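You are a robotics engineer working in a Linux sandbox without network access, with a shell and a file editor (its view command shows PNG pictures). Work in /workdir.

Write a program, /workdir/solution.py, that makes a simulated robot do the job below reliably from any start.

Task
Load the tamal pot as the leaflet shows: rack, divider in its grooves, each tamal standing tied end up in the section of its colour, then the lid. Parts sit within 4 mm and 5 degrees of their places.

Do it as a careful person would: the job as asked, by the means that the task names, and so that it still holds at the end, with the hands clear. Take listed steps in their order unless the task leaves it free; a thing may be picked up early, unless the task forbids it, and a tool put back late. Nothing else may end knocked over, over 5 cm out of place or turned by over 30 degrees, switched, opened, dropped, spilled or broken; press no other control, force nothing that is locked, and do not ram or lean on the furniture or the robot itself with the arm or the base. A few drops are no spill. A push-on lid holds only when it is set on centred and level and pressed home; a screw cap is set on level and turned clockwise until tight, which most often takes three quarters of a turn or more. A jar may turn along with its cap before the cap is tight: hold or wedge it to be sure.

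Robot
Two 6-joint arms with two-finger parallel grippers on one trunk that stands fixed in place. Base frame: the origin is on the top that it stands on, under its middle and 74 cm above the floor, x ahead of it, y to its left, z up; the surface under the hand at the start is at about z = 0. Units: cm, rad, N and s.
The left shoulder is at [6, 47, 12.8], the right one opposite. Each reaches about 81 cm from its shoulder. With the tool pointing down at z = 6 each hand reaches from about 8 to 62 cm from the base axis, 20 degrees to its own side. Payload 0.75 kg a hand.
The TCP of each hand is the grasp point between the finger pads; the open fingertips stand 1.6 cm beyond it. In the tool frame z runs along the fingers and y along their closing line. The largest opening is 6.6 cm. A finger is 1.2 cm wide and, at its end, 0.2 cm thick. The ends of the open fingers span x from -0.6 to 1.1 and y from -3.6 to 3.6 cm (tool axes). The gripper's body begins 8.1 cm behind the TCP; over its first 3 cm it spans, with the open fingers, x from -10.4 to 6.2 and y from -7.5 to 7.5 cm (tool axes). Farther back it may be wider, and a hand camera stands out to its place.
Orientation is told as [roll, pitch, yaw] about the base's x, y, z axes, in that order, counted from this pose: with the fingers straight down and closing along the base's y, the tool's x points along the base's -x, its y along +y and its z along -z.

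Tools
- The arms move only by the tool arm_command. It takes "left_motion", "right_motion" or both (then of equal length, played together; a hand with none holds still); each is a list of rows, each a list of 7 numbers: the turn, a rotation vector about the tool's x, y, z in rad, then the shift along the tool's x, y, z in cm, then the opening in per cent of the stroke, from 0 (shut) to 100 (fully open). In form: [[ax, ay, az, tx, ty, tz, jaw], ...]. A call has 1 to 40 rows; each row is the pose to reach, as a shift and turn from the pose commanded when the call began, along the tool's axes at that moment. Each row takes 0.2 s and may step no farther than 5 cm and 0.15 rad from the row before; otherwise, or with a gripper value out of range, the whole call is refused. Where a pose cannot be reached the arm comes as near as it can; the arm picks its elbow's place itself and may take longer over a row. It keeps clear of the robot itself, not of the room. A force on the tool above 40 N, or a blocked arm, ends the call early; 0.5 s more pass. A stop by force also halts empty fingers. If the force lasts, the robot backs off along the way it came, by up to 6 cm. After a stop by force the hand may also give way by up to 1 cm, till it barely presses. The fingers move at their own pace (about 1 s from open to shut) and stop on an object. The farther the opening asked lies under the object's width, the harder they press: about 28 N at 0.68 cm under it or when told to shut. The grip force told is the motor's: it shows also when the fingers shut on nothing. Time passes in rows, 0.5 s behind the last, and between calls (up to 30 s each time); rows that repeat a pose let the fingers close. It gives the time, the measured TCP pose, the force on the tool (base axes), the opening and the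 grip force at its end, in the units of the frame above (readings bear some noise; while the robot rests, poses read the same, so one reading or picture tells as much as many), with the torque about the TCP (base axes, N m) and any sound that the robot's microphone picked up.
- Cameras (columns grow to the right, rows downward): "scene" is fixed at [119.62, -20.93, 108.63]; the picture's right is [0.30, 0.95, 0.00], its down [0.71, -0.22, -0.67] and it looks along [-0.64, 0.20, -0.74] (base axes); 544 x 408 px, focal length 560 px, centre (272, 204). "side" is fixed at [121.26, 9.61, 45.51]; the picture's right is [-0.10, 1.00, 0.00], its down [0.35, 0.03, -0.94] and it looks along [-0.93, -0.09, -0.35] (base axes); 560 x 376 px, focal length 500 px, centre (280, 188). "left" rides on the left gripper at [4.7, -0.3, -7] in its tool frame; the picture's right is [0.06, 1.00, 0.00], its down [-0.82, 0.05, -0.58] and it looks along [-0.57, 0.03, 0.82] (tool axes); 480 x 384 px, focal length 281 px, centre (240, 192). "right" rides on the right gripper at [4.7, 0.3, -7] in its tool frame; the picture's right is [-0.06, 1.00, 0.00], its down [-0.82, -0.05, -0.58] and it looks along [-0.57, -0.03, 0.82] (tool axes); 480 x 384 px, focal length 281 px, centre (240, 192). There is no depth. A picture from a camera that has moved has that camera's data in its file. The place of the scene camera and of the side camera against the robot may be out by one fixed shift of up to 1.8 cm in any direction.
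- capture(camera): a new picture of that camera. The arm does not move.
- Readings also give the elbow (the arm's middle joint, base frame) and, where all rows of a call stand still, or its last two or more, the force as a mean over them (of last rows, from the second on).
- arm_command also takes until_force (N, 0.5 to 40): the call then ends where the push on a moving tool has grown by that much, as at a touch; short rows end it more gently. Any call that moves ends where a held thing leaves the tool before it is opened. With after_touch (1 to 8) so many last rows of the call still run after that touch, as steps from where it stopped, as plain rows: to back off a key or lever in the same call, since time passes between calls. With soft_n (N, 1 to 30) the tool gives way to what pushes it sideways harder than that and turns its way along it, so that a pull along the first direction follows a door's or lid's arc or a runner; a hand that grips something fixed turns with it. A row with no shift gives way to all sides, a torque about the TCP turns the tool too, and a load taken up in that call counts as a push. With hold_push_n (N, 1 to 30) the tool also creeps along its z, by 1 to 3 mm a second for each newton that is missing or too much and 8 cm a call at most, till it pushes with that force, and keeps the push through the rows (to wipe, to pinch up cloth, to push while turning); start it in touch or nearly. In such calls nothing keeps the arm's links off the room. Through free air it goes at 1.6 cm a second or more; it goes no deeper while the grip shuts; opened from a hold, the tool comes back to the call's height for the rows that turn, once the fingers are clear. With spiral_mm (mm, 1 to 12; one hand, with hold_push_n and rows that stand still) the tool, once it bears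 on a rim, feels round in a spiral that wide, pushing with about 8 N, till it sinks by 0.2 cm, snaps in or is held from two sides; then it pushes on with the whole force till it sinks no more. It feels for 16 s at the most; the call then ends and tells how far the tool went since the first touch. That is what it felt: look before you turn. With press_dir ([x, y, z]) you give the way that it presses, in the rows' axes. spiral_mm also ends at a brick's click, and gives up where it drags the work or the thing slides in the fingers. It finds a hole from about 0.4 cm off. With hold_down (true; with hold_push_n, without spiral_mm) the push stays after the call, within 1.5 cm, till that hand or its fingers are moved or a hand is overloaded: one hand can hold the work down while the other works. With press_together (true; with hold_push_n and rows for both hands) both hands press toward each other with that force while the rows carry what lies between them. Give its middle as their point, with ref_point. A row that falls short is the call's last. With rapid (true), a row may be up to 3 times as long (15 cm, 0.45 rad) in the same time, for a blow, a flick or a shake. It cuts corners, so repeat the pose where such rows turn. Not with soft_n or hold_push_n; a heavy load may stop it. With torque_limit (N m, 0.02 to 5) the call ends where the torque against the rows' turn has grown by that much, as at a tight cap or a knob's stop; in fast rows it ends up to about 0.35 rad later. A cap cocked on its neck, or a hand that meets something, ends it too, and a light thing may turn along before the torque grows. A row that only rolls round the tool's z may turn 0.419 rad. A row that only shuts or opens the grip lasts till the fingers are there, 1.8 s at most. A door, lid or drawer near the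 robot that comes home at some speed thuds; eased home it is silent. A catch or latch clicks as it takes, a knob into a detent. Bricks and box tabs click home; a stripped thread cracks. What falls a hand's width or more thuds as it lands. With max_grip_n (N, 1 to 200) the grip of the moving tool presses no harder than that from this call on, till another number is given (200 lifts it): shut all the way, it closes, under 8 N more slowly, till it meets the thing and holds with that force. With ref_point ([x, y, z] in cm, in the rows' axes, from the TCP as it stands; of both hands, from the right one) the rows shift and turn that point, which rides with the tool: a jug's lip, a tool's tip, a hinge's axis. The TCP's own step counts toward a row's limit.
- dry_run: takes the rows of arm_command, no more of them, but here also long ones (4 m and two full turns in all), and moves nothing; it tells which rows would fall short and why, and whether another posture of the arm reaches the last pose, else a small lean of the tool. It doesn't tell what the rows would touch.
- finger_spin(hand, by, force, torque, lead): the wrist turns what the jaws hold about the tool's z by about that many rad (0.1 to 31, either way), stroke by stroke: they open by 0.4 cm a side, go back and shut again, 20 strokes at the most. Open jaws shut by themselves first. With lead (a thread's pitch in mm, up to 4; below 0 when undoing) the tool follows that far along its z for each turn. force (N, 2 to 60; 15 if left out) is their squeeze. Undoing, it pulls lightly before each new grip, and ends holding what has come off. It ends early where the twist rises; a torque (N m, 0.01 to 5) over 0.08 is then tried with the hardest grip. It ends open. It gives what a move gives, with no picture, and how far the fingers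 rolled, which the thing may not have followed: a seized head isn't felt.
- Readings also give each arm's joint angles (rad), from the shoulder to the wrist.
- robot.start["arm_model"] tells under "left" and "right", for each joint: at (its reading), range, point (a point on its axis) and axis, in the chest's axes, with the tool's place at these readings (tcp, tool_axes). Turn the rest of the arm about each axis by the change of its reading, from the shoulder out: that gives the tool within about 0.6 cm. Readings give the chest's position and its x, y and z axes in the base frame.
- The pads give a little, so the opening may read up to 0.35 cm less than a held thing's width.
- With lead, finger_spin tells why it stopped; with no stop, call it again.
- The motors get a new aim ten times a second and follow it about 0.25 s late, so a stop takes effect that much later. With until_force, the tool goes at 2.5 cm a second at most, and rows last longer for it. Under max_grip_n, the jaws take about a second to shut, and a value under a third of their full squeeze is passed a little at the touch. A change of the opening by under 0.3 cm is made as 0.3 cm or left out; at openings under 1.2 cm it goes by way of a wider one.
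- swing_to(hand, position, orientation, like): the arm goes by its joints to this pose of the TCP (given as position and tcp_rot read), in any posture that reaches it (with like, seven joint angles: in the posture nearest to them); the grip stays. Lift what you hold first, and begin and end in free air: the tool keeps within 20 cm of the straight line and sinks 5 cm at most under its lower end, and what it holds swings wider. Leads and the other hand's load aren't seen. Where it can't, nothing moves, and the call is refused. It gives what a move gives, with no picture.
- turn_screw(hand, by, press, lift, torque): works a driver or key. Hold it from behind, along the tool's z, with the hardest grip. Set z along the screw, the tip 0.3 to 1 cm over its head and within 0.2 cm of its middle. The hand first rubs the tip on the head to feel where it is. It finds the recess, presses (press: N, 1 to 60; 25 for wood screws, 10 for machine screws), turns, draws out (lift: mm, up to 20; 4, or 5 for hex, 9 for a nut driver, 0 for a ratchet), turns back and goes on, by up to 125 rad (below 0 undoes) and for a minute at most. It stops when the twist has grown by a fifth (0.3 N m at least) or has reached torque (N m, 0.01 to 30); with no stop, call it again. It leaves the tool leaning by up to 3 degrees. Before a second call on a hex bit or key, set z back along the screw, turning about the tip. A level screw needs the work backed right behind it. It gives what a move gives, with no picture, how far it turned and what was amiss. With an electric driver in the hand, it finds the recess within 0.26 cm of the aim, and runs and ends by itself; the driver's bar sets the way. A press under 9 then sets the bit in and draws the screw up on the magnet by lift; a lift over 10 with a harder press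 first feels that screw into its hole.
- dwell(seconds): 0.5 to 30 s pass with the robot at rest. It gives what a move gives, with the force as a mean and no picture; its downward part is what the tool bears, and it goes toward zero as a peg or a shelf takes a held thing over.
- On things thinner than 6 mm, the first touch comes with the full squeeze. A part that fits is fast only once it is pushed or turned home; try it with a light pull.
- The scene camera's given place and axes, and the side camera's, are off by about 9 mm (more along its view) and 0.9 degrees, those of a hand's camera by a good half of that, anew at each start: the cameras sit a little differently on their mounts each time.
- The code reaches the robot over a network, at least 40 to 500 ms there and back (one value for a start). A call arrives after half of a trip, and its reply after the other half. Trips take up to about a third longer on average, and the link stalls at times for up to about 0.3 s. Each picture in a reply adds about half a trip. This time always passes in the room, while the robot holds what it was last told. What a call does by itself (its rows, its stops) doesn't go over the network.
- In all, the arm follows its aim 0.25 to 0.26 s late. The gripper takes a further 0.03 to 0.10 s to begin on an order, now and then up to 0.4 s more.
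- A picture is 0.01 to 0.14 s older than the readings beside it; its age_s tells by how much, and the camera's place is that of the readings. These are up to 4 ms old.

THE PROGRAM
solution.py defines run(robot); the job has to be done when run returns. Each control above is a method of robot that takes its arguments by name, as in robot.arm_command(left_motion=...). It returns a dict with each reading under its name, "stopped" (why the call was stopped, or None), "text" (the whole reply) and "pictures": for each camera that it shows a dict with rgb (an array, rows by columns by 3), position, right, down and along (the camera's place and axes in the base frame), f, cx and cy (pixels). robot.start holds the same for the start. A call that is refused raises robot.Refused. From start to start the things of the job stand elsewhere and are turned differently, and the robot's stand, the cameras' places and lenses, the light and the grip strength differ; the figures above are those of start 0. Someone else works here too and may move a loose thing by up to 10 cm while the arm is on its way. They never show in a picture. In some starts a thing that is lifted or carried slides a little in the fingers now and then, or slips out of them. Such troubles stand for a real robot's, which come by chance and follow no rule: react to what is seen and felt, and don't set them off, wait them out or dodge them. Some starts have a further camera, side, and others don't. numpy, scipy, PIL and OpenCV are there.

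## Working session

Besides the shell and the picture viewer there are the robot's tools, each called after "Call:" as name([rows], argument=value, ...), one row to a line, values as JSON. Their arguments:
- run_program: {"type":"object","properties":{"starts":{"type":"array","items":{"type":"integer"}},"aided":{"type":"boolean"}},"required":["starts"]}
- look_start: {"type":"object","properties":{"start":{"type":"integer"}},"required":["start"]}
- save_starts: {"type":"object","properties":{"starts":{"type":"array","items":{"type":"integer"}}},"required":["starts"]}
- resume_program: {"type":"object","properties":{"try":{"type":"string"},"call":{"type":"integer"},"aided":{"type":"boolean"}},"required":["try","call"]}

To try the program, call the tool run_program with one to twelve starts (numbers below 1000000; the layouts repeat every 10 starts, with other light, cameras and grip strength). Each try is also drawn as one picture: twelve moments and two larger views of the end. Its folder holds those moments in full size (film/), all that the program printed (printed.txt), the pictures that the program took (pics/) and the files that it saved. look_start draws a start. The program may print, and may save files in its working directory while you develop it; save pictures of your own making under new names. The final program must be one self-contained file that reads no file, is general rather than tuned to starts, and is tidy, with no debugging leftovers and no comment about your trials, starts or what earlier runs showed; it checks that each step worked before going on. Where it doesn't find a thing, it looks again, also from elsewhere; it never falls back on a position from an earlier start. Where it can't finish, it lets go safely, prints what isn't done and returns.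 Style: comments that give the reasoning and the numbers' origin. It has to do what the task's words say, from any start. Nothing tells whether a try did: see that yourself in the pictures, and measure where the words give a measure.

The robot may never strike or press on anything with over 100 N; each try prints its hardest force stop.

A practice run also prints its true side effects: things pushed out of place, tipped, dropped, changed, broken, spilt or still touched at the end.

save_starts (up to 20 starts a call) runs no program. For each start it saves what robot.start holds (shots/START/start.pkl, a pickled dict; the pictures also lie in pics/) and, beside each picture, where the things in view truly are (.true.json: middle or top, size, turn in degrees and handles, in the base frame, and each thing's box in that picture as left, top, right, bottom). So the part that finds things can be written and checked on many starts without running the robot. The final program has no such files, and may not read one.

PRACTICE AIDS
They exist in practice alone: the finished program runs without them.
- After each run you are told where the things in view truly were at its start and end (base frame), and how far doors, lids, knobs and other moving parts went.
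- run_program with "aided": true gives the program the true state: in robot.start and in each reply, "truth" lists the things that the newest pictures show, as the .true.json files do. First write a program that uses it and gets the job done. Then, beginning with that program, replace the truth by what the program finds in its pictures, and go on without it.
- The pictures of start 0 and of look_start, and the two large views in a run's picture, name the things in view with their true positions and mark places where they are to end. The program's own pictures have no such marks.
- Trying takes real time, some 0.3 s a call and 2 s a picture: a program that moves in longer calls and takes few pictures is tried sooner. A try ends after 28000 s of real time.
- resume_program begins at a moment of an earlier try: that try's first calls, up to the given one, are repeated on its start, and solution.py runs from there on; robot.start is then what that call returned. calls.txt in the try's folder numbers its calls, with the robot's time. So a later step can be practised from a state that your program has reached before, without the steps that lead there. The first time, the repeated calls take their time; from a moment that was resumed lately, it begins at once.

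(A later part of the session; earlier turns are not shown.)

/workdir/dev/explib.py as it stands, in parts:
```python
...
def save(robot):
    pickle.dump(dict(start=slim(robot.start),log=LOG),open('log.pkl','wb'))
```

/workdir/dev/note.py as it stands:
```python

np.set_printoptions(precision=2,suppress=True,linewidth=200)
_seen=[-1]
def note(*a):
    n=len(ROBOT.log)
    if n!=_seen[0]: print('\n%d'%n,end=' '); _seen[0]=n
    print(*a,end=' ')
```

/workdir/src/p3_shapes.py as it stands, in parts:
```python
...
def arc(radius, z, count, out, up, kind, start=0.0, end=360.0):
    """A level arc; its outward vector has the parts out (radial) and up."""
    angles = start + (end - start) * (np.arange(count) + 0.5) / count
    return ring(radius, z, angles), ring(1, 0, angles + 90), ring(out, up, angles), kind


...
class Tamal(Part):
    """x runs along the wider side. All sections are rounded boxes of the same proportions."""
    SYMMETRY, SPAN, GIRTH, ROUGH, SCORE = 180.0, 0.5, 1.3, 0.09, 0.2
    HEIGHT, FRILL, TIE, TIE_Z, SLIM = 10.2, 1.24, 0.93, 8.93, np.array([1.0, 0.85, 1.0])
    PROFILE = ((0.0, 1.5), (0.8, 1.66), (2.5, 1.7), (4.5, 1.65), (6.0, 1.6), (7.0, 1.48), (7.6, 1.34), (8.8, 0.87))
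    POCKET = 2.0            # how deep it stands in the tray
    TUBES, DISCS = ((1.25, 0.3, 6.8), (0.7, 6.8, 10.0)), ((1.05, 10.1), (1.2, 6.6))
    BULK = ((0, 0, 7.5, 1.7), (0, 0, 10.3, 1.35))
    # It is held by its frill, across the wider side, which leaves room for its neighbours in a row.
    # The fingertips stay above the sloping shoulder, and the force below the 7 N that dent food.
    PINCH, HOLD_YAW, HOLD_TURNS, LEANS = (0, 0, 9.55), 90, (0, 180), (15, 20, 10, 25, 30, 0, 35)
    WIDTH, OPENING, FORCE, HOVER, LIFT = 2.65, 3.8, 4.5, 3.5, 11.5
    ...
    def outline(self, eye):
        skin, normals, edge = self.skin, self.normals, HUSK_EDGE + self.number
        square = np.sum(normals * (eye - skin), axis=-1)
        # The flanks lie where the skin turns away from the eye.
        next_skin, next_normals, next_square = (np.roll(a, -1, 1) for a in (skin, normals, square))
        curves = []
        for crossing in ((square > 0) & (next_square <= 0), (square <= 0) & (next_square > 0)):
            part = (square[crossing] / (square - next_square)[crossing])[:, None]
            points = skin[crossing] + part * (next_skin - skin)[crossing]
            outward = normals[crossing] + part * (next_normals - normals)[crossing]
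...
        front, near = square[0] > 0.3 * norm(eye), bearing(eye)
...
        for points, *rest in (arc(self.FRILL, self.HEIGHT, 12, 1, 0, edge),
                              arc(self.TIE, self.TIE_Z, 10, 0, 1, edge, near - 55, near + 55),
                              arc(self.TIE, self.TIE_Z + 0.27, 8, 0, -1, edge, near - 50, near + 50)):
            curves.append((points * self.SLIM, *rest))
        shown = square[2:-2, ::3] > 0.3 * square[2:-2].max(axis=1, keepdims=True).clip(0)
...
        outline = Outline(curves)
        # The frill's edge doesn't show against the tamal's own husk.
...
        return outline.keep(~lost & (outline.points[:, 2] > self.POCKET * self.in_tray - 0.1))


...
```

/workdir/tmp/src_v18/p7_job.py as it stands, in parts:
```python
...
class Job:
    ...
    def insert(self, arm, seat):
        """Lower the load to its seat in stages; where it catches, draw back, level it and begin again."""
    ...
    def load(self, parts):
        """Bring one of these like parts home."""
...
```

```bash
cd /workdir && python3 - <<'E'
import sys; sys.path.insert(0,'dev'); from ed import *
f='p3_shapes.py'
sub(f,"10.2, 1.24, 0.93, 8.93,","10.1, 1.05, 0.85, 9.0,")
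sub(f,"arc(self.FRILL, self.HEIGHT, 12, 1, 0, edge)","arc(self.FRILL, self.HEIGHT, 12, 1, 1, edge)")
E
awk '$1>=402' runs/018_start0/printed.txt | grep -a -v '^$' | tail -22 | cut -c1-260;  RAW=1 SC=1.6 COLS=2 python3 dev/replay.py 018_start0 434 >/dev/null; python3 - <<'E'
import pickle
D=pickle.load(open('/workdir/runs/018_start0/log.pkl','rb'))
for n,k,r in D['log'][-2:]:
    print([x for x in r['truth'] if 'lid' in x['name'] or x['name']=='tamal pot'])
from PIL import Image
a=Image.fromarray(D['log'][-2][2]['pictures']['left']['rgb']).crop((130,60,350,260)).resize((880,800),Image.BICUBIC)
for n,k,r in D['log'][::-1]:
    if n=='capture' and k['camera']=='left':
        t=[x for x in r['truth'] if 'lid' in x['name']]
        if t and 16.5<t[0]['centre'][2]<18: b=Image.fromarray(r['pictures']['left']['rgb']).crop((130,60,350,260)).resize((880,800),Image.BICUBIC); break
W=Image.new('RGB',(1760,800)); W.paste(a,(0,0)); W.paste(b,(880,0)); W.save('/workdir/tmp/m.png')
E
```

```text
== pink tamal risk 2.8 left yaw -137 lean 15 seat 60 [17.93 24.39  1.2 ] 
== pink tamal risk 2.7 left yaw -137 lean 15 seat 60 [ 8.57 23.73  1.2 ] 
== pink tamal risk 3.4 left yaw -137 lean 15 seat -120 [ 7.86 14.42  1.2 ] 
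== lid risk 4.2 right yaw 30 lean 55 seat -164 [ 62.22 -16.6    1.2 ] 
TROUBLE the right arm was stopped in row 21 (right hand): the held thing left the tool
== lid risk 0.4 right yaw 25 lean 25 seat 161 [ 47.06 -16.37   1.2 ] 
403 |gap 3.07 
407 |see d0.06 sc0.41 pot sh0.58 su2.6  |see d0.28 sc0.00 |load sc0.53 ang-1 [ 0.  -0.   0.1] lid sh0.84 su0.7  lid sh0.69 su0.9  |at [ 0.04 -0.03 14.59] tilt [ 0.56 -0.75] yaw 161.0 [-1.2, -3.3, -3.1] 
408 |to [ 0.   0.  12.2] 
411 |see d0.06 sc0.40 pot sh0.53 su1.1  |see d0.13 sc0.00 |load sc0.53 ang1 [ 0. -0.  0.] lid sh0.90 su0.4  lid sh0.66 su0.6  |at [-0.14 -0.02 12.28] tilt [-0.01  0.07] yaw 160.7 [-0.5, -1.6, -3.5] 
412 |land [-0.44 -0.17  0.78] 
413 |land [-0.34 -0.19  0.69] 
414 |land [-0.27 -0.18  0.63] 
415 |land [-0.26 -0.2   0.61] 
416 |land [-0.26 -0.2   0.61] 
418 |see d0.06 sc0.46 pot sh0.52 su0.1  |see d0.11 sc0.00 |load sc0.52 ang-1 [ 0. -0.  0.] lid sh0.85 su2.9  lid sh0.52 su0.7  |at [-0.54 -0.26 11.04] tilt [2.85 0.19] yaw 160.9 [-0.6, -1.1, 1.1] |CAUGHT 
421 |see d0.06 sc0.41 pot sh0.54 su0.4  |see d0.14 sc0.00 |load sc0.53 ang0 [ 0.  -0.   0.1] lid sh0.81 su0.9  lid sh0.59 su1.4  |at [-0.75 -0.4  15.14] tilt [3.43 0.65] yaw 161.0 [-0.8, -1.2, -1.4] 
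423 |to [ 0.   0.  12.2] 
427 |see d0.05 sc0.42 pot sh0.48 su0.5  |see d0.15 sc0.00 |load sc0.55 ang0 [ 0. -0.  0.] lid sh0.86 su0.5  lid sh0.67 su1.3  |at [-0.22 -0.15 12.37] tilt [0.24 0.26] yaw 161.1 [-0.3, 2.4, 0.4] 
429 |land [-0.03 -0.01  0.09] 
431 |see d0.05 sc0.48 pot sh0.36 su0.6 REJ |see d0.12 sc0.00 |load sc0.53 ang0 [ 0. -0.  0.] lid sh0.85 su0.8  lid sh0.61 su1.1  |at [-0.03 -0.04 10.48] tilt [-0.08 -0.1 ] yaw 160.8 [-0.1, -1.6, -1.3] 
435 |see d0.23 sc0.69 lid sh0.92 su1.3  |see d0.13 sc0.59 lid sh0.70 su1.4  |home [-0.01  0.03 10.47] tilt [-0.16 -0.39] yaw 160.8 calls 435 cpu 109
[{'name': 'domed lid', 'centre': [27.9, -1.2, 15.6], 'size': [17.8, 17.8, 7.5], 'yaw': 148.0, 'tilt': 0, 'foot_top_z': [11.8, 19.3]}, {'name': 'tamal pot', 'centre': [27.9, -1.2, 7.0], 'size': [23.2, 17.2, 11.5], 'yaw': 135.0, 'tilt': 0, 'foot_top_z': [1.2, 12.7]}]
[{'name': 'domed lid', 'centre': [27.9, -1.2, 15.6], 'size': [17.8, 17.8, 7.5], 'yaw': 148.0, 'tilt': 0, 'foot_top_z': [11.8, 19.3]}, {'name': 'tamal pot', 'centre': [27.9, -1.2, 7.0], 'size': [23.2, 17.2, 11.5], 'yaw': 135.0, 'tilt': 0, 'foot_top_z': [1.2, 12.7]}]
```

View /workdir/tmp/m.png

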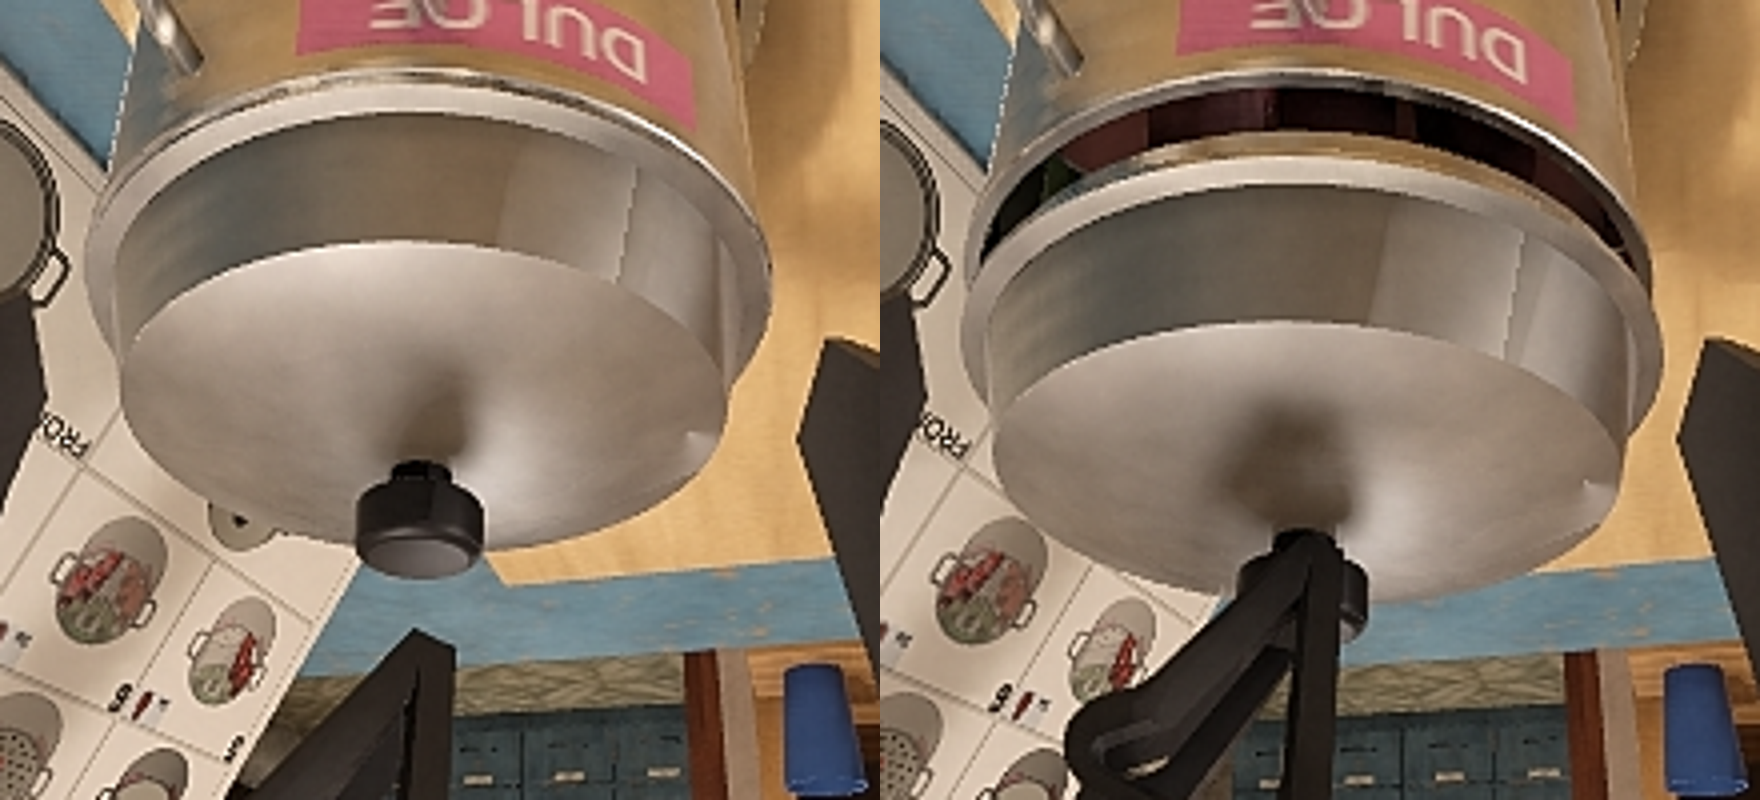

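```bash
cd /workdir && wc -l src/* && cat mk.sh && cat src/p1_geom.py src/p2_state.py
```

```text
  133 src/p1_geom.py
  127 src/p2_state.py
  342 src/p3_shapes.py
  322 src/p4_sight.py
  154 src/p5_arm.py
  133 src/p6_plan.py
  387 src/p7_job.py
 1598 total
#!/bin/sh
# mk.sh [file...]: sources + given files + logging wrapper
cd /workdir; cat src/p[1-9]*.py "$@" dev/note.py dev/wrap.py > solution.py
import collections
import itertools

import cv2
import numpy as np
from scipy.spatial.transform import Rotation

UP = np.array([0.0, 0.0, 1.0])
FINGERS_DOWN = np.diag([-1.0, 1.0, -1.0])   # the tool's axes at roll, pitch and yaw 0
BOARD = 1.2                                 # height of the work board's top


class Failed(Exception):
    """A step did not work; it may be begun anew."""


# ---------------------------------------------------------------- geometry

def turn(v):
    """Rotation matrix of a rotation vector."""
    return cv2.Rodrigues(np.asarray(v, float))[0]


def turn_z(degrees):
    return turn(UP * np.radians(degrees))


def turn_vector(R):
    return Rotation.from_matrix(R).as_rotvec()


def heading(degrees):
    return turn_z(degrees)[:, 0]


def bearing(v):
    return np.degrees(np.arctan2(v[1], v[0]))


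def wrap(degrees, period=360.0):
    return (degrees + period / 2) % period - period / 2


def norm(v):
    return np.linalg.norm(v, axis=-1)


def unit(v):
    return v / np.maximum(norm(v), 1e-9)[..., None]


class Pose:
    """Axes R (as columns) and origin t; a @ b chains two poses, a(points) maps points."""

    def __init__(self, R=np.eye(3), t=(0, 0, 0)):
        self.R, self.t = np.array(R, float), np.array(t, float)

    def __matmul__(self, other):
        return Pose(self.R @ other.R, self(other.t))

    def __call__(self, points):
        return np.asarray(points, float) @ self.R.T + self.t

    def inverse(self):
        return Pose(self.R.T, -self.R.T @ self.t)

    def shifted(self, by):
        return Pose(self.R, self.t + by)

    def toward(self, other, part):
        """The pose that part of the way to another."""
        return Pose(self.R @ turn(turn_vector(self.R.T @ other.R) * part), self.t + (other.t - self.t) * part)

    @property
    def yaw(self):
        return bearing(self.R[:, 0])

    @property
    def tilt(self):
        return np.degrees(np.arccos(np.clip(self.R[2, 2], -1, 1)))


def nearest_rotation(M):
    u, _, vt = np.linalg.svd(M)
    return u @ vt


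def tool_axes(yaw, lean):
    """Fingers down and leaning toward the heading yaw; the closing line stays level."""
    return turn_z(yaw) @ turn([0, -np.radians(lean), 0]) @ FINGERS_DOWN


def tool_reading(reply, side):
    R = Rotation.from_euler("xyz", reply[side + "_tcp_rot"]).as_matrix()
    return Pose(R @ FINGERS_DOWN, reply[side + "_position"])


class Chain:
    """An arm's six joints (the robot lists a seventh that never turns), from its own model."""
    JOINTS = [0, 1, 3, 4, 5, 6]

    def __init__(self, start, side):
        model = start["arm_model"][side]
        chest = Pose(np.array(start["chest axes"]).T, start["chest position"])
        self.at = np.array(model["at"])[self.JOINTS]
        self.low, self.high = np.array(model["range"])[self.JOINTS].T
        self.points = chest(np.array(model["point"])[self.JOINTS])
        self.axes = unit(np.array(model["axis"])[self.JOINTS] @ chest.R.T)
        self.tool = chest @ Pose(nearest_rotation(np.array(model["tool_axes"]).T), model["tcp"])
        self.shoulder, self.wrist = self.points[1], self.tool.inverse()(self.points[4])
        self.length = norm(self.points[2] - self.points[1]) + norm(self.points[4] - self.points[2])

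    def forward(self, q):
        """The tool's pose, and each joint's place and axis."""
        R, t = np.eye(3), np.zeros(3)
        points, axes = np.empty((6, 3)), np.empty((6, 3))
        for j in range(6):
            points[j], axes[j] = R @ self.points[j] + t, R @ self.axes[j]
            R = R @ turn(self.axes[j] * (q[j] - self.at[j]))
            t = points[j] - R @ self.points[j]
        return Pose(R, t) @ self.tool, points, axes

    def inverse(self, pose, q):
        """Joint angles near q that reach the pose, or None. A radian weighs as much as the hand's 20 cm."""
        for _ in range(30):
            now, points, axes = self.forward(q)
            miss = np.r_[pose.t - now.t, 20 * turn_vector(pose.R @ now.R.T)]
            if np.abs(miss).max() < 0.005:
                return q
            J = np.vstack([np.cross(axes, now.t - points).T, 20 * axes.T])
            step = np.linalg.solve(J.T @ J + 0.2 * np.eye(6), J.T @ miss)
            q = np.clip(q + step * min(1, 0.5 / np.abs(step).max()), self.low, self.high)
        return None


# ---------------------------------------------------------------- what is known, and how well

class Belief:
    """One Gaussian over all unknowns: the joints' errors, the cameras' seats and the things' poses.

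    Every picture refines it (an iterated Kalman filter), so looking at a thing of known shape
    both finds that thing and calibrates the arm that carries the camera.
    """

    def __init__(self):
        self.x, self.P = np.zeros(0), np.zeros((0, 0))

    def add(self, spread):
        block = slice(len(self.x), len(self.x) + len(spread))
        self.x, self.P = np.pad(self.x, (0, len(spread))), np.pad(self.P, (0, len(spread)))
        self.forget(block, spread)
        return block

    def forget(self, block, spread):
        self.x[block], self.P[block], self.P[:, block] = 0, 0, 0
        self.P[block, block] = np.diag(np.square(spread))

    def fade(self, block, keep, spread):
        """Let a block drift: it keeps that share of its value and tends toward the given spread."""
        self.x[block] *= keep
        self.P[block] *= keep
        self.P[:, block] *= keep
        self.P[block, block] += np.diag(np.square(spread)) * (1 - keep ** 2)


def spread_of(shift, tilt, yaw):
    """Spreads of a pose from cm (one number, or x, y and z) and degrees."""
    return np.r_[np.broadcast_to(shift, 3), np.radians([tilt, tilt, yaw])]


class Frame:
    """An uncertain pose in the room, or on its parent: a hand or another frame."""

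    def __init__(self, belief, pose, spread, parent=None):
        self.belief, self.block = belief, belief.add(spread)
        self.seat(pose, spread, parent)

    def seat(self, pose, spread, parent=None):
        self.guess, self.parent = pose, parent
        self.belief.forget(self.block, spread)

    def loosen(self, spread):
        self.belief.P[self.block, self.block] += np.diag(np.square(spread))

    @property
    def local(self):
        x = self.belief.x[self.block]
        return Pose(turn(x[3:]) @ self.guess.R, self.guess.t + x[:3])

    @property
    def pose(self):
        return self.locate()[0]

    def locate(self):
        """The pose in the room, and the twist (turn, shift at the origin) that each unknown gives it."""
        above, twists = self.parent.locate() if self.parent else (Pose(), np.zeros((6, len(self.belief.x))))
        pose = above @ self.local
        twists[:, self.block] = np.block([[np.zeros((3, 3)), above.R], [above.R, np.cross(pose.t, above.R.T).T]])
        return pose, twists


class Hand:
    """Where a hand truly is, given its motors' readings q.

    The tool lies up to 6 degrees from where it is read. That is modelled per joint as a fixed
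    offset, a sag that grows with the weight's lever, and a rest that holds only near one posture.
    """
    OFFSET = np.radians([1.0, 1.5, 1.5, 2.0, 2.0, 2.0])
    SAG = np.radians([0.01, 0.02, 0.03, 0.08, 0.08, 0.01])      # per cm of lever
    REST = np.radians([0.12, 0.15, 0.2, 0.4, 0.4, 0.3])

    def __init__(self, belief, start, side):
        self.belief, self.side, self.chain = belief, side, Chain(start, side)
        self.offset, self.sag, self.rest = (belief.add(s) for s in (self.OFFSET, self.SAG, self.REST))
        self.q = self.chain.at
        self.read(start)
        self.mount = tool_reading(start, side).inverse() @ camera_reading(start["pictures"][side])
        # The camera sits about 3.3 mm and a third of a degree off its given place, in each axis.
        self.camera = Frame(belief, self.mount, spread_of(0.35, 0.35, 0.35), self)

    def read(self, reply):
        self.gap = reply[self.side + "_finger_gap"]
        self.follow(tool_reading(reply, self.side), np.array(reply[self.side + "_joint angles"])[Chain.JOINTS])

    def follow(self, tool, q):
        """Take the angles from the tool's reading, which has more digits than theirs."""
        exact = self.chain.inverse(tool, q)
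        q = q if exact is None else exact
        self.belief.fade(self.rest, np.exp(-norm(q - self.q) / 2.0), self.REST)
        self.q = q

    def levers(self, q):
        """Gravity's lever about each joint; the weight is taken to lie at the last joint."""
        _, points, axes = self.chain.forward(q)
        return np.sum(np.cross(points[5] - points, -UP) * axes, axis=1)

    def errors(self, q):
        x = self.belief.x
        return x[self.offset] + x[self.sag] * self.levers(q) + x[self.rest]

    def locate(self):
        pose, points, axes = self.chain.forward(self.q + self.errors(self.q))
        per_joint = np.vstack([axes.T, np.cross(points, axes).T])
        twists = np.zeros((6, len(self.belief.x)))
        twists[:, self.offset] = twists[:, self.rest] = per_joint
        twists[:, self.sag] = per_joint * self.levers(self.q)
        return pose, twists

    @property
    def pose(self):
        return self.locate()[0]

    def angles_for(self, pose, near):
        """The motor readings at which the tool truly has this pose, or None."""
        q = self.chain.inverse(pose, near)
        return None if q is None else q - self.errors(q - self.errors(q))


def camera_reading(data):
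    return Pose(nearest_rotation(np.array([data["right"], data["down"], data["along"]]).T), data["position"])
```

```bash
cd /workdir && cat src/p3_shapes.py
```

```text
# ---------------------------------------------------------------- the things' shapes

# How a piece of outline shows. For the steps, "inside" is the side away from its outward vector.
# A husk has an edge and patches of its colour; for these two, the colour's number is added.
ANY, DARK, BRIGHT, REDDISH, GREENISH, LINE, HUSK_EDGE, DOT, HUSK = 0, 1, 2, 3, 4, 5, 6, 9, 10
COLOURS = ("green", "red", "pink")          # the leaflet's order; also anticlockwise round the pot


class Outline:
    """Points of a thing's outline with their tangent, outward vector, kind and the curve they belong to."""

    def __init__(self, curves):
        self.points, self.tangents, self.outward = (
            np.vstack([np.broadcast_to(c[k], c[0].shape) for c in curves]) for k in range(3))
        self.kind = np.concatenate([np.full(len(c[0]), c[3]) for c in curves])
        self.curve = np.concatenate([np.full(len(c[0]), i) for i, c in enumerate(curves)])

    def keep(self, mask):
        for name, value in vars(self).items():
            setattr(self, name, value[mask])
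        return self


def ring(radius, z, angles):
    a = np.radians(angles)
    return np.c_[radius * np.cos(a), radius * np.sin(a), np.full(len(a), z)]


def arc(radius, z, count, out, up, kind, start=0.0, end=360.0):
    """A level arc; its outward vector has the parts out (radial) and up."""
    angles = start + (end - start) * (np.arange(count) + 0.5) / count
    return ring(radius, z, angles), ring(1, 0, angles + 90), ring(out, up, angles), kind


def stroke(a, b, count, outward, kind):
    a, b = np.array(a, float), np.array(b, float)
    return a + (b - a) * (np.arange(count)[:, None] + 0.5) / count, b - a, np.array(outward, float), kind


def dots(points, kind=DOT):
    return np.array(points, float), np.array([1.0, 0, 0]), np.array([0, 1.0, 0]), kind


def flanks(eye, radius, low, high, count, kind):
    """The two sides of an upright cylinder, as seen from the eye."""
    half = np.degrees(np.arccos(min(1.0, radius / norm(eye[:2]))))
    sides = [heading(bearing(eye) + sign * half) for sign in (-1, 1)]
    return [stroke(radius * s + low * UP, radius * s + high * UP, count, s, kind) for s in sides]


def facing(eye, radius):
    """The span of bearings in which the outer side of an upright cylinder faces the eye."""
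    half = np.degrees(np.arccos(min(1.0, radius / norm(eye[:2]))))
    return bearing(eye) - half, bearing(eye) + half


class Thing:
    """A thing of known shape. Its origin is the middle of its foot.

    Its dimensions were measured once from hand-camera pictures; where it stands is never assumed.
    TUBES (radius, bottom, top), DISCS (radius, height) and PLATES (bearing, length, height) lie
    just inside its surface and tell what it hides from view. BULK (x, y, top, radius) lists
    upright cylinders that cover it, for the arms to avoid.
    """
    TUBES = DISCS = PLATES = BULK = ()
    SYMMETRY = 0.0          # the turn after which it looks the same; 0 for a round thing
    SPAN = 7.0              # how far out the marks lie that show its turn
    GIRTH = 6.0             # two things' middles stand at least the sum of this apart
    GROUND = BOARD
    ROUGH = 0.04            # how far its true outline strays from the one drawn here
    SCORE, SHARE = 0.3, 0.45    # the least that a true sighting reaches in the search and in the fit

    def __init__(self, name):
        self.name, self.frame = name, None

    @property
    def pose(self):
        return self.frame.pose

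    def first_hit(self, eye, rays):
        """At what multiple of each ray from the eye this thing is met; infinite where it is missed."""
        first = np.full(len(rays), np.inf)

        def meet(s, within):
            s = np.nan_to_num(s, nan=-1.0, posinf=-1.0, neginf=-1.0)
            np.minimum(first, s, out=first, where=(s > 0) & within(eye + s[:, None] * rays))

        with np.errstate(divide="ignore", invalid="ignore"):
            for radius, low, high in self.TUBES:
                a, b = np.sum(rays[:, :2] ** 2, axis=1), rays[:, :2] @ eye[:2]
                root = np.sqrt(b ** 2 - a * (eye[:2] @ eye[:2] - radius ** 2))
                for s in ((-b - root) / a, (-b + root) / a):
                    meet(s, lambda at: (at[:, 2] > low) & (at[:, 2] < high))
            for radius, z in self.DISCS:
                meet((z - eye[2]) / rays[:, 2], lambda at: norm(at[:, :2]) < radius)
            for angle, length, high in self.PLATES:
                along, across = heading(angle), heading(angle + 90)
                meet(-(eye @ across) / (rays @ across),
                     lambda at: (at @ along > 0) & (at @ along < length) & (at[:, 2] > 0) & (at[:, 2] < high))
        return first

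    def hides(self, eye, points):
        return (1 - self.first_hit(eye, points - eye)) * norm(points - eye) > 0.3


# A step on the way into the pot: the height of the part's foot in the pot's frame, its shift (cm) and
# tilt (degrees) away from the fingers, the radius of its circling, whether it is counted from the
# rack's post instead of the seat, and whether the cameras check it.
Stage = collections.namedtuple("Stage", "height shift tilt circle on_post watched", defaults=(0, 0, 0, False, True))


class Part(Thing):
    """A thing that goes into the pot, and how it is handled."""
    PINCH = HOLD_YAW = None     # the point between the pads, and the hand's heading, in its own frame
    HOLD_TURNS = range(0, 360, 15)      # turns of that grip which are as good
    LEANS = (15, 25, 35, 45)    # of the hand, the best first
    WIDTH = OPENING = None      # the fingers' gap on it, and on the way there and back
    FORCE = 200.0               # no limit
    HOVER, LIFT = 4.5, 2.5      # straight down onto it from above its top, and straight up with it
    STAGES = ()                 # the first is clear of all in the way, the last just above its seat
    REST = None                 # its foot's height in the pot's frame when it is home
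    AIM, PLAY = 0.18, 0.22      # how near to its line it is brought before it sinks, and before the fingers open
    PAD = np.array([0.4, 0.0, 0.4])     # the middle of the pads, in the tool's frame

    def holds(self):
        """Tool poses in its frame, each with its lean's rank."""
        for turned, (rank, lean) in itertools.product(self.HOLD_TURNS, enumerate(self.LEANS)):
            R = tool_axes(self.HOLD_YAW, lean)
            yield Pose(turn_z(turned)) @ Pose(R, self.PINCH - R @ self.PAD), rank

    def seats(self, yaw):
        """Its right poses in the pot's frame, for a part that now has that yaw there."""
        return [Pose(turn_z(yaw + by), self.REST * UP) for by in (0, -60, 60)]

    def is_home(self, pose):
        """The task allows 4 mm and 5 degrees; a little is left for the measuring error."""
        return norm(pose.t[:2]) < 0.34 and abs(pose.t[2] - self.REST) < 0.3 and pose.tilt < 3


class Pot(Thing):
    """x points to the middle of the green band; the grooves lie midway between the bands."""
    SYMMETRY = 360.0
    HEIGHT, BEAD, BEAD_Z, FLOOR = 11.5, 8.93, 11.44, 0.4
    BAND_R, BAND_LOW, BAND_HIGH, BAND_HALF = 8.49, 9.05, 11.29, 45.1
    TUBES = ((8.65, 0.0, 11.5),)
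    BULK = [(*p, 1.0) for p in ring(9.4, 11.6, np.arange(0, 360, 10))] + [(x, y, 10.5, 2) for x in (-2, 2) for y in (-10, 10)]

    def outline(self, eye):
        curves = [arc(self.BEAD, self.BEAD_Z, 60, 1, 0, ANY)]
        for k, colour in enumerate(COLOURS):
            kind = GREENISH if colour == "green" else REDDISH
            start, end = 120 * k - self.BAND_HALF, 120 * k + self.BAND_HALF
            curves += [arc(self.BAND_R, self.BAND_HIGH, 18, 0, 1, kind, start, end),
                       arc(self.BAND_R, self.BAND_LOW, 18, 0, -1, kind, start, end)]
            for angle, side in ((start, -90), (end, 90)):
                at = self.BAND_R * heading(angle)
                curves.append(stroke(at + (self.BAND_LOW + 0.3) * UP, at + (self.BAND_HIGH - 0.3) * UP, 4,
                                     heading(angle + side), kind))
        outline = Outline(curves)
        # A band shows only from well inside its wall's plane.
        square_on = np.sum(unit(eye - outline.points) * -unit(outline.points * [1, 1, 0]), axis=1) > 0.15
        return outline.keep(square_on | (outline.curve == 0))


class Rack(Part):
    SYMMETRY = 60.0
    DECK, RADIUS, POST, HEIGHT = 2.64, 7.78, 0.4, 12.5
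    HOLES = (2.17, 4.19, 6.21)      # rings of 6, 12 and 18
    TUBES, DISCS = ((0.38, 2.6, 12.4),), ((7.6, 2.55),)
    BULK = ((0, 0, DECK, RADIUS), (0, 0, HEIGHT, POST))
    PINCH, HOLD_YAW, WIDTH, OPENING = (0, 0, 11.0), 0, 0.72, 3.2
    STAGES, REST, PLAY = (Stage(12.8), Stage(6.5), Stage(1.4)), Pot.FLOOR, 0.13

    def outline(self, eye):
        holes = [ring(r, self.DECK, np.arange(0, 360, 60 / (k + 1))) for k, r in enumerate(self.HOLES)]
        return Outline([dots(np.vstack(holes)), arc(self.RADIUS, self.DECK, 30, 1, 0, ANY)]
                       + flanks(eye, self.POST, 6.0, self.HEIGHT - 0.5, 6, ANY))


class Divider(Part):
    """x runs along a vane."""
    SYMMETRY, GIRTH = 120.0, 2.0
    LENGTH, VANE, HUB, HEIGHT = 8.46, 7.4, 0.88, 9.2
    TUBES, PLATES = ((0.8, 0.0, 9.15),), tuple((a, 8.35, 7.3) for a in (0, 120, 240))
    BULK = [(0, 0, HEIGHT, HUB)] + [(*p, 0.6) for r in range(2, 9) for p in ring(r, 7.4, (0, 120, 240))]
    # Flat pads on a vane fix its turn, which the round hub would not.
    PINCH, HOLD_YAW, HOLD_TURNS, LEANS, WIDTH, OPENING = (2.3, 0, 6.7), 180, (0, 120, 240), (25, 30, 20, 35, 15), 0.16, 2.2
    # The hub meets the post at 12.9, the vanes meet the rim at 11.5 and the grooves at 9.95, each with about
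    # 1.2 mm of play, which is the arm's own scatter. It circles onto the post and into the grooves. At the
    # rim it dips the two far vanes in first, leans them on the wall, and so brings the near one in.
    STAGES = (Stage(13.8, -0.04, on_post=True), Stage(12.35, -0.04, circle=0.1, on_post=True),
              Stage(12.2, -0.25, 4, watched=False), Stage(11.25, -0.25, 4), Stage(11.25, 0.3, 4, watched=False),
              Stage(10.7, 0.15), Stage(9.0, circle=0.1), Stage(4.2))
    REST, AIM = Pot.FLOOR + Rack.DECK, 0.09

    def seats(self, yaw):
        return [Pose(turn_z(groove), self.REST * UP) for groove in (60, 180, 300)]

    def is_home(self, pose):
        return super().is_home(pose) and abs(wrap(pose.yaw - 60, 120)) < 3

    def outline(self, eye):
        curves = [dots([self.HEIGHT * UP]), arc(self.HUB, self.HEIGHT, 10, 1, 0, BRIGHT)]
        curves += flanks(eye, self.HUB, self.VANE + 0.2, self.HEIGHT - 0.3, 3, ANY)
        for angle in (0, 120, 240):
            way, across = heading(angle), heading(angle + 90)
            face = 0.1 * across * np.sign(eye @ across)
            tip = self.LENGTH * way
            curves += [stroke(1.2 * way + self.VANE * UP, tip + self.VANE * UP, 12, across, LINE),
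                       stroke(tip + 0.3 * UP, tip + (self.VANE - 0.3) * UP, 8, way, ANY),
                       stroke(way + face, tip + face, 8, -UP, ANY)]
        return Outline(curves)


class Lid(Part):
    FLANGE, FLANGE_Z, FOOT, SHOULDER, SHOULDER_Z = 8.82, 1.17, 8.14, 7.61, 4.08
    KNOB, KNOB_LOW, HEIGHT = 1.48, 6.12, 7.42
    TUBES, DISCS = ((7.8, 1.2, 2.5), (7.5, 2.5, 4.0), (1.2, 6.2, 7.3)), ((7.5, 3.95), (4.0, 5.0), (1.2, 7.3))
    BULK = ((0, 0, SHOULDER_Z + 0.4, FLANGE), (0, 0, 5.4, 5.5), (0, 0, HEIGHT, KNOB))
    PINCH, HOLD_YAW, LEANS, WIDTH, OPENING = (0, 0, 6.8), 0, (25, 35, 45, 50, 55, 60), 2.9, 5.0
    STAGES, REST = (Stage(14.8), Stage(12.2)), Pot.HEIGHT - FLANGE_Z

    def outline(self, eye):
        near = facing(eye, self.KNOB)
        return Outline([arc(self.FLANGE, self.FLANGE_Z, 48, 1, 0, ANY),
                        arc(self.FOOT, self.FLANGE_Z, 48, 1, 0, ANY),
                        arc(self.SHOULDER, self.SHOULDER_Z, 48, 1, 0, ANY),
                        arc(self.KNOB, self.KNOB_LOW, 8, 1, -1, DARK, *near),
                        arc(self.KNOB, self.HEIGHT, 10, 1, 1, DARK, near[1], near[0] + 360)]
                       + flanks(eye, self.KNOB, self.KNOB_LOW + 0.2, self.HEIGHT - 0.2, 3, DARK))


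class Tamal(Part):
    """x runs along the wider side. All sections are rounded boxes of the same proportions."""
    SYMMETRY, SPAN, GIRTH, ROUGH, SCORE = 180.0, 0.5, 1.3, 0.09, 0.2
    HEIGHT, FRILL, TIE, TIE_Z, SLIM = 10.1, 1.05, 0.85, 9.0, np.array([1.0, 0.85, 1.0])
    PROFILE = ((0.0, 1.5), (0.8, 1.66), (2.5, 1.7), (4.5, 1.65), (6.0, 1.6), (7.0, 1.48), (7.6, 1.34), (8.8, 0.87))
    POCKET = 2.0            # how deep it stands in the tray
    TUBES, DISCS = ((1.25, 0.3, 6.8), (0.7, 6.8, 10.0)), ((1.05, 10.1), (1.2, 6.6))
    BULK = ((0, 0, 7.5, 1.7), (0, 0, 10.3, 1.35))
    # It is held by its frill, across the wider side, which leaves room for its neighbours in a row.
    # The fingertips stay above the sloping shoulder, and the force below the 7 N that dent food.
    PINCH, HOLD_YAW, HOLD_TURNS, LEANS = (0, 0, 9.55), 90, (0, 180), (15, 20, 10, 25, 30, 0, 35)
    WIDTH, OPENING, FORCE, HOVER, LIFT = 2.65, 3.8, 4.5, 3.5, 11.5
    STAGES, REST = (Stage(14.6), Stage(4.3)), Divider.REST
    # The leaflet's row of three, from the section's middle line; about 5 mm from each other and the vanes.
    SLOTS = ((4.62, -3.42), (3.9, 0.0), (4.62, 3.42))

    def __init__(self, colour):
        super().__init__(colour + " tamal")
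        self.colour, self.number = colour, COLOURS.index(colour)
        self.in_tray, self.section, self.slot = True, Pose(turn_z(120 * self.number)), None
        # The body's skin as a grid, by height and bearing, from PROFILE's heights and half widths.
        z = np.linspace(0, self.PROFILE[-1][0], 15)[:, None, None]
        section = ring(1, 0, np.arange(0, 360, 12))
        section *= self.SLIM * np.sum(np.abs(section) ** 2.6, axis=1, keepdims=True) ** (-1 / 2.6)
        self.skin = np.interp(z, *np.array(self.PROFILE).T) * section + z * UP
        self.normals = unit(np.cross(np.roll(self.skin, -1, 1) - np.roll(self.skin, 1, 1), np.gradient(self.skin, axis=0)))

    def seats(self, yaw):
        return [self.section @ Pose(turn_z(by), (*self.slot, self.REST)) for by in (0, 180)]

    def is_home(self, pose):
        foot = self.section.inverse()(pose.t)
        return abs(bearing(foot)) < 55 and norm(foot[:2]) < 7.5 and abs(foot[2] - self.REST) < 0.7 and pose.tilt < 6

    def outline(self, eye):
        skin, normals, edge = self.skin, self.normals, HUSK_EDGE + self.number
        square = np.sum(normals * (eye - skin), axis=-1)
        # The flanks lie where the skin turns away from the eye.
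        next_skin, next_normals, next_square = (np.roll(a, -1, 1) for a in (skin, normals, square))
        curves = []
        for crossing in ((square > 0) & (next_square <= 0), (square <= 0) & (next_square > 0)):
            part = (square[crossing] / (square - next_square)[crossing])[:, None]
            points = skin[crossing] + part * (next_skin - skin)[crossing]
            outward = normals[crossing] + part * (next_normals - normals)[crossing]
            curves.append((points, np.cross(outward, eye - points), outward, edge))
        front, near = square[0] > 0.3 * norm(eye), bearing(eye)
        curves.append((skin[0, front], np.cross(normals[0, front], UP), -UP, edge))
        for points, *rest in (arc(self.FRILL, self.HEIGHT, 12, 1, 1, edge),
                              arc(self.TIE, self.TIE_Z, 10, 0, 1, edge, near - 55, near + 55),
                              arc(self.TIE, self.TIE_Z + 0.27, 8, 0, -1, edge, near - 50, near + 50)):
            curves.append((points * self.SLIM, *rest))
        shown = square[2:-2, ::3] > 0.3 * square[2:-2].max(axis=1, keepdims=True).clip(0)
        curves.append(dots(skin[2:-2, ::3][shown][::2], HUSK + self.number))
        outline = Outline(curves)
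        # The frill's edge doesn't show against the tamal's own husk.
        lost = (outline.curve == 3) & self.hides(eye, outline.points + 12 * unit(outline.points - eye))
        return outline.keep(~lost & (outline.points[:, 2] > self.POCKET * self.in_tray - 0.1))


class Leaflet(Thing):
    """An A3 sheet that leans back from its lower edge; x points out of its face. It is only to be avoided."""
    SYMMETRY, SPAN, GIRTH, GROUND, ROUGH, SCORE = 360.0, 21.0, 0.0, 0.0, 0.6, 0.27
    TOP = np.array([-13.5, 0.0, 26.5])
    # Its drawings are dark ovals: place across and up the sheet, half width, half height.
    DRAWINGS = ([(y, 22.0, 2.5, 3.0) for y in (-15, -5, 5, 15)] + [(y, 13.2, 2.5, 3.0) for y in (-15, -5, 5)]
                + [(-10, 5.0, 3.1, 3.8), (10, 4.7, 3.4, 3.4)])
    BULK = [(-13.5 * k / 5, y, 26.5 * k / 5 + 1.5, 2.5) for k in range(1, 6) for y in range(-21, 22, 3)]

    def outline(self, eye):
        sheet = np.array([[0, 1, 0], unit(self.TOP), [0, 0, 0]])
        left, right = -self.SPAN * sheet[0], self.SPAN * sheet[0]
        curves = [stroke(left + self.TOP, right + self.TOP, 12, self.TOP, BRIGHT)]
        curves += [stroke(end, end + self.TOP, 8, end, BRIGHT) for end in (left, right)]
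        points, tangents, outward, _ = arc(1, 0, 6, 1, 0, DARK)
        for across, up, width, height in self.DRAWINGS:
            curves.append(((points * [width, height, 0] + [across, up, 0]) @ sheet, tangents @ sheet, outward @ sheet, DARK))
        outline = Outline(curves)
        return outline.keep(np.full(len(outline.points), unit(eye) @ np.cross(sheet[0], sheet[1]) > 0.35))


class Fingers(Thing):
    """The fingers' outline in the tool's frame: the hand camera's yardstick for its own seat."""
    # Corners of the finger at +y, with y from its gripping face: the tip's two ends, then points up
    # the edge on the camera's side and up the far edge.
    TIP_NEAR, TIP_FAR, EDGE_NEAR, EDGE_FAR = (0.96, 0.0, 1.5), (-0.02, 0.0, 1.5), (1.61, 1.55, -1.5), (-1.62, 0.44, -2.9)
    TIP_THICK = 0.17

    def __init__(self, hand):
        super().__init__("fingers")
        self.frame = hand

    def corners(self, points, side):
        return (np.array(points, float) + [0, self.frame.gap / 2, 0]) * [1, side, 1]

    def outline(self, eye):
        curves = []
        for side in (-1, 1):
            near, far, up_near, up_far = self.corners([self.TIP_NEAR, self.TIP_FAR, self.EDGE_NEAR, self.EDGE_FAR], side)
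            curves += [stroke(near + [0, side * self.TIP_THICK, 0], up_near, 14, (1, 0, 1), DARK),
                       stroke(near, far, 5, (0, -side, 0), DARK), stroke(far, up_far, 14, (0, -side, 0), DARK)]
        return Outline(curves)

    def solids(self):
        """Convex pieces that cover what the camera sees of the fingers."""
        blade = [self.TIP_NEAR, self.TIP_FAR, (0.96, 0.2, 1.5), (2.1, 2.7, -3.6), (2.1, 0.5, -3.6),
                 (-3.6, 0.9, -8.0), (-3.6, 6.0, -8.0), (0.0, 6.0, -6.0)]
        knuckle = [(x, y, z) for x, z in ((2.75, -3.3), (3.1, -4.6), (0.0, -7.5)) for y in (0.55, 4.0)]
        return [self.corners(piece, side) for piece in (blade, knuckle) for side in (-1, 1)]
```

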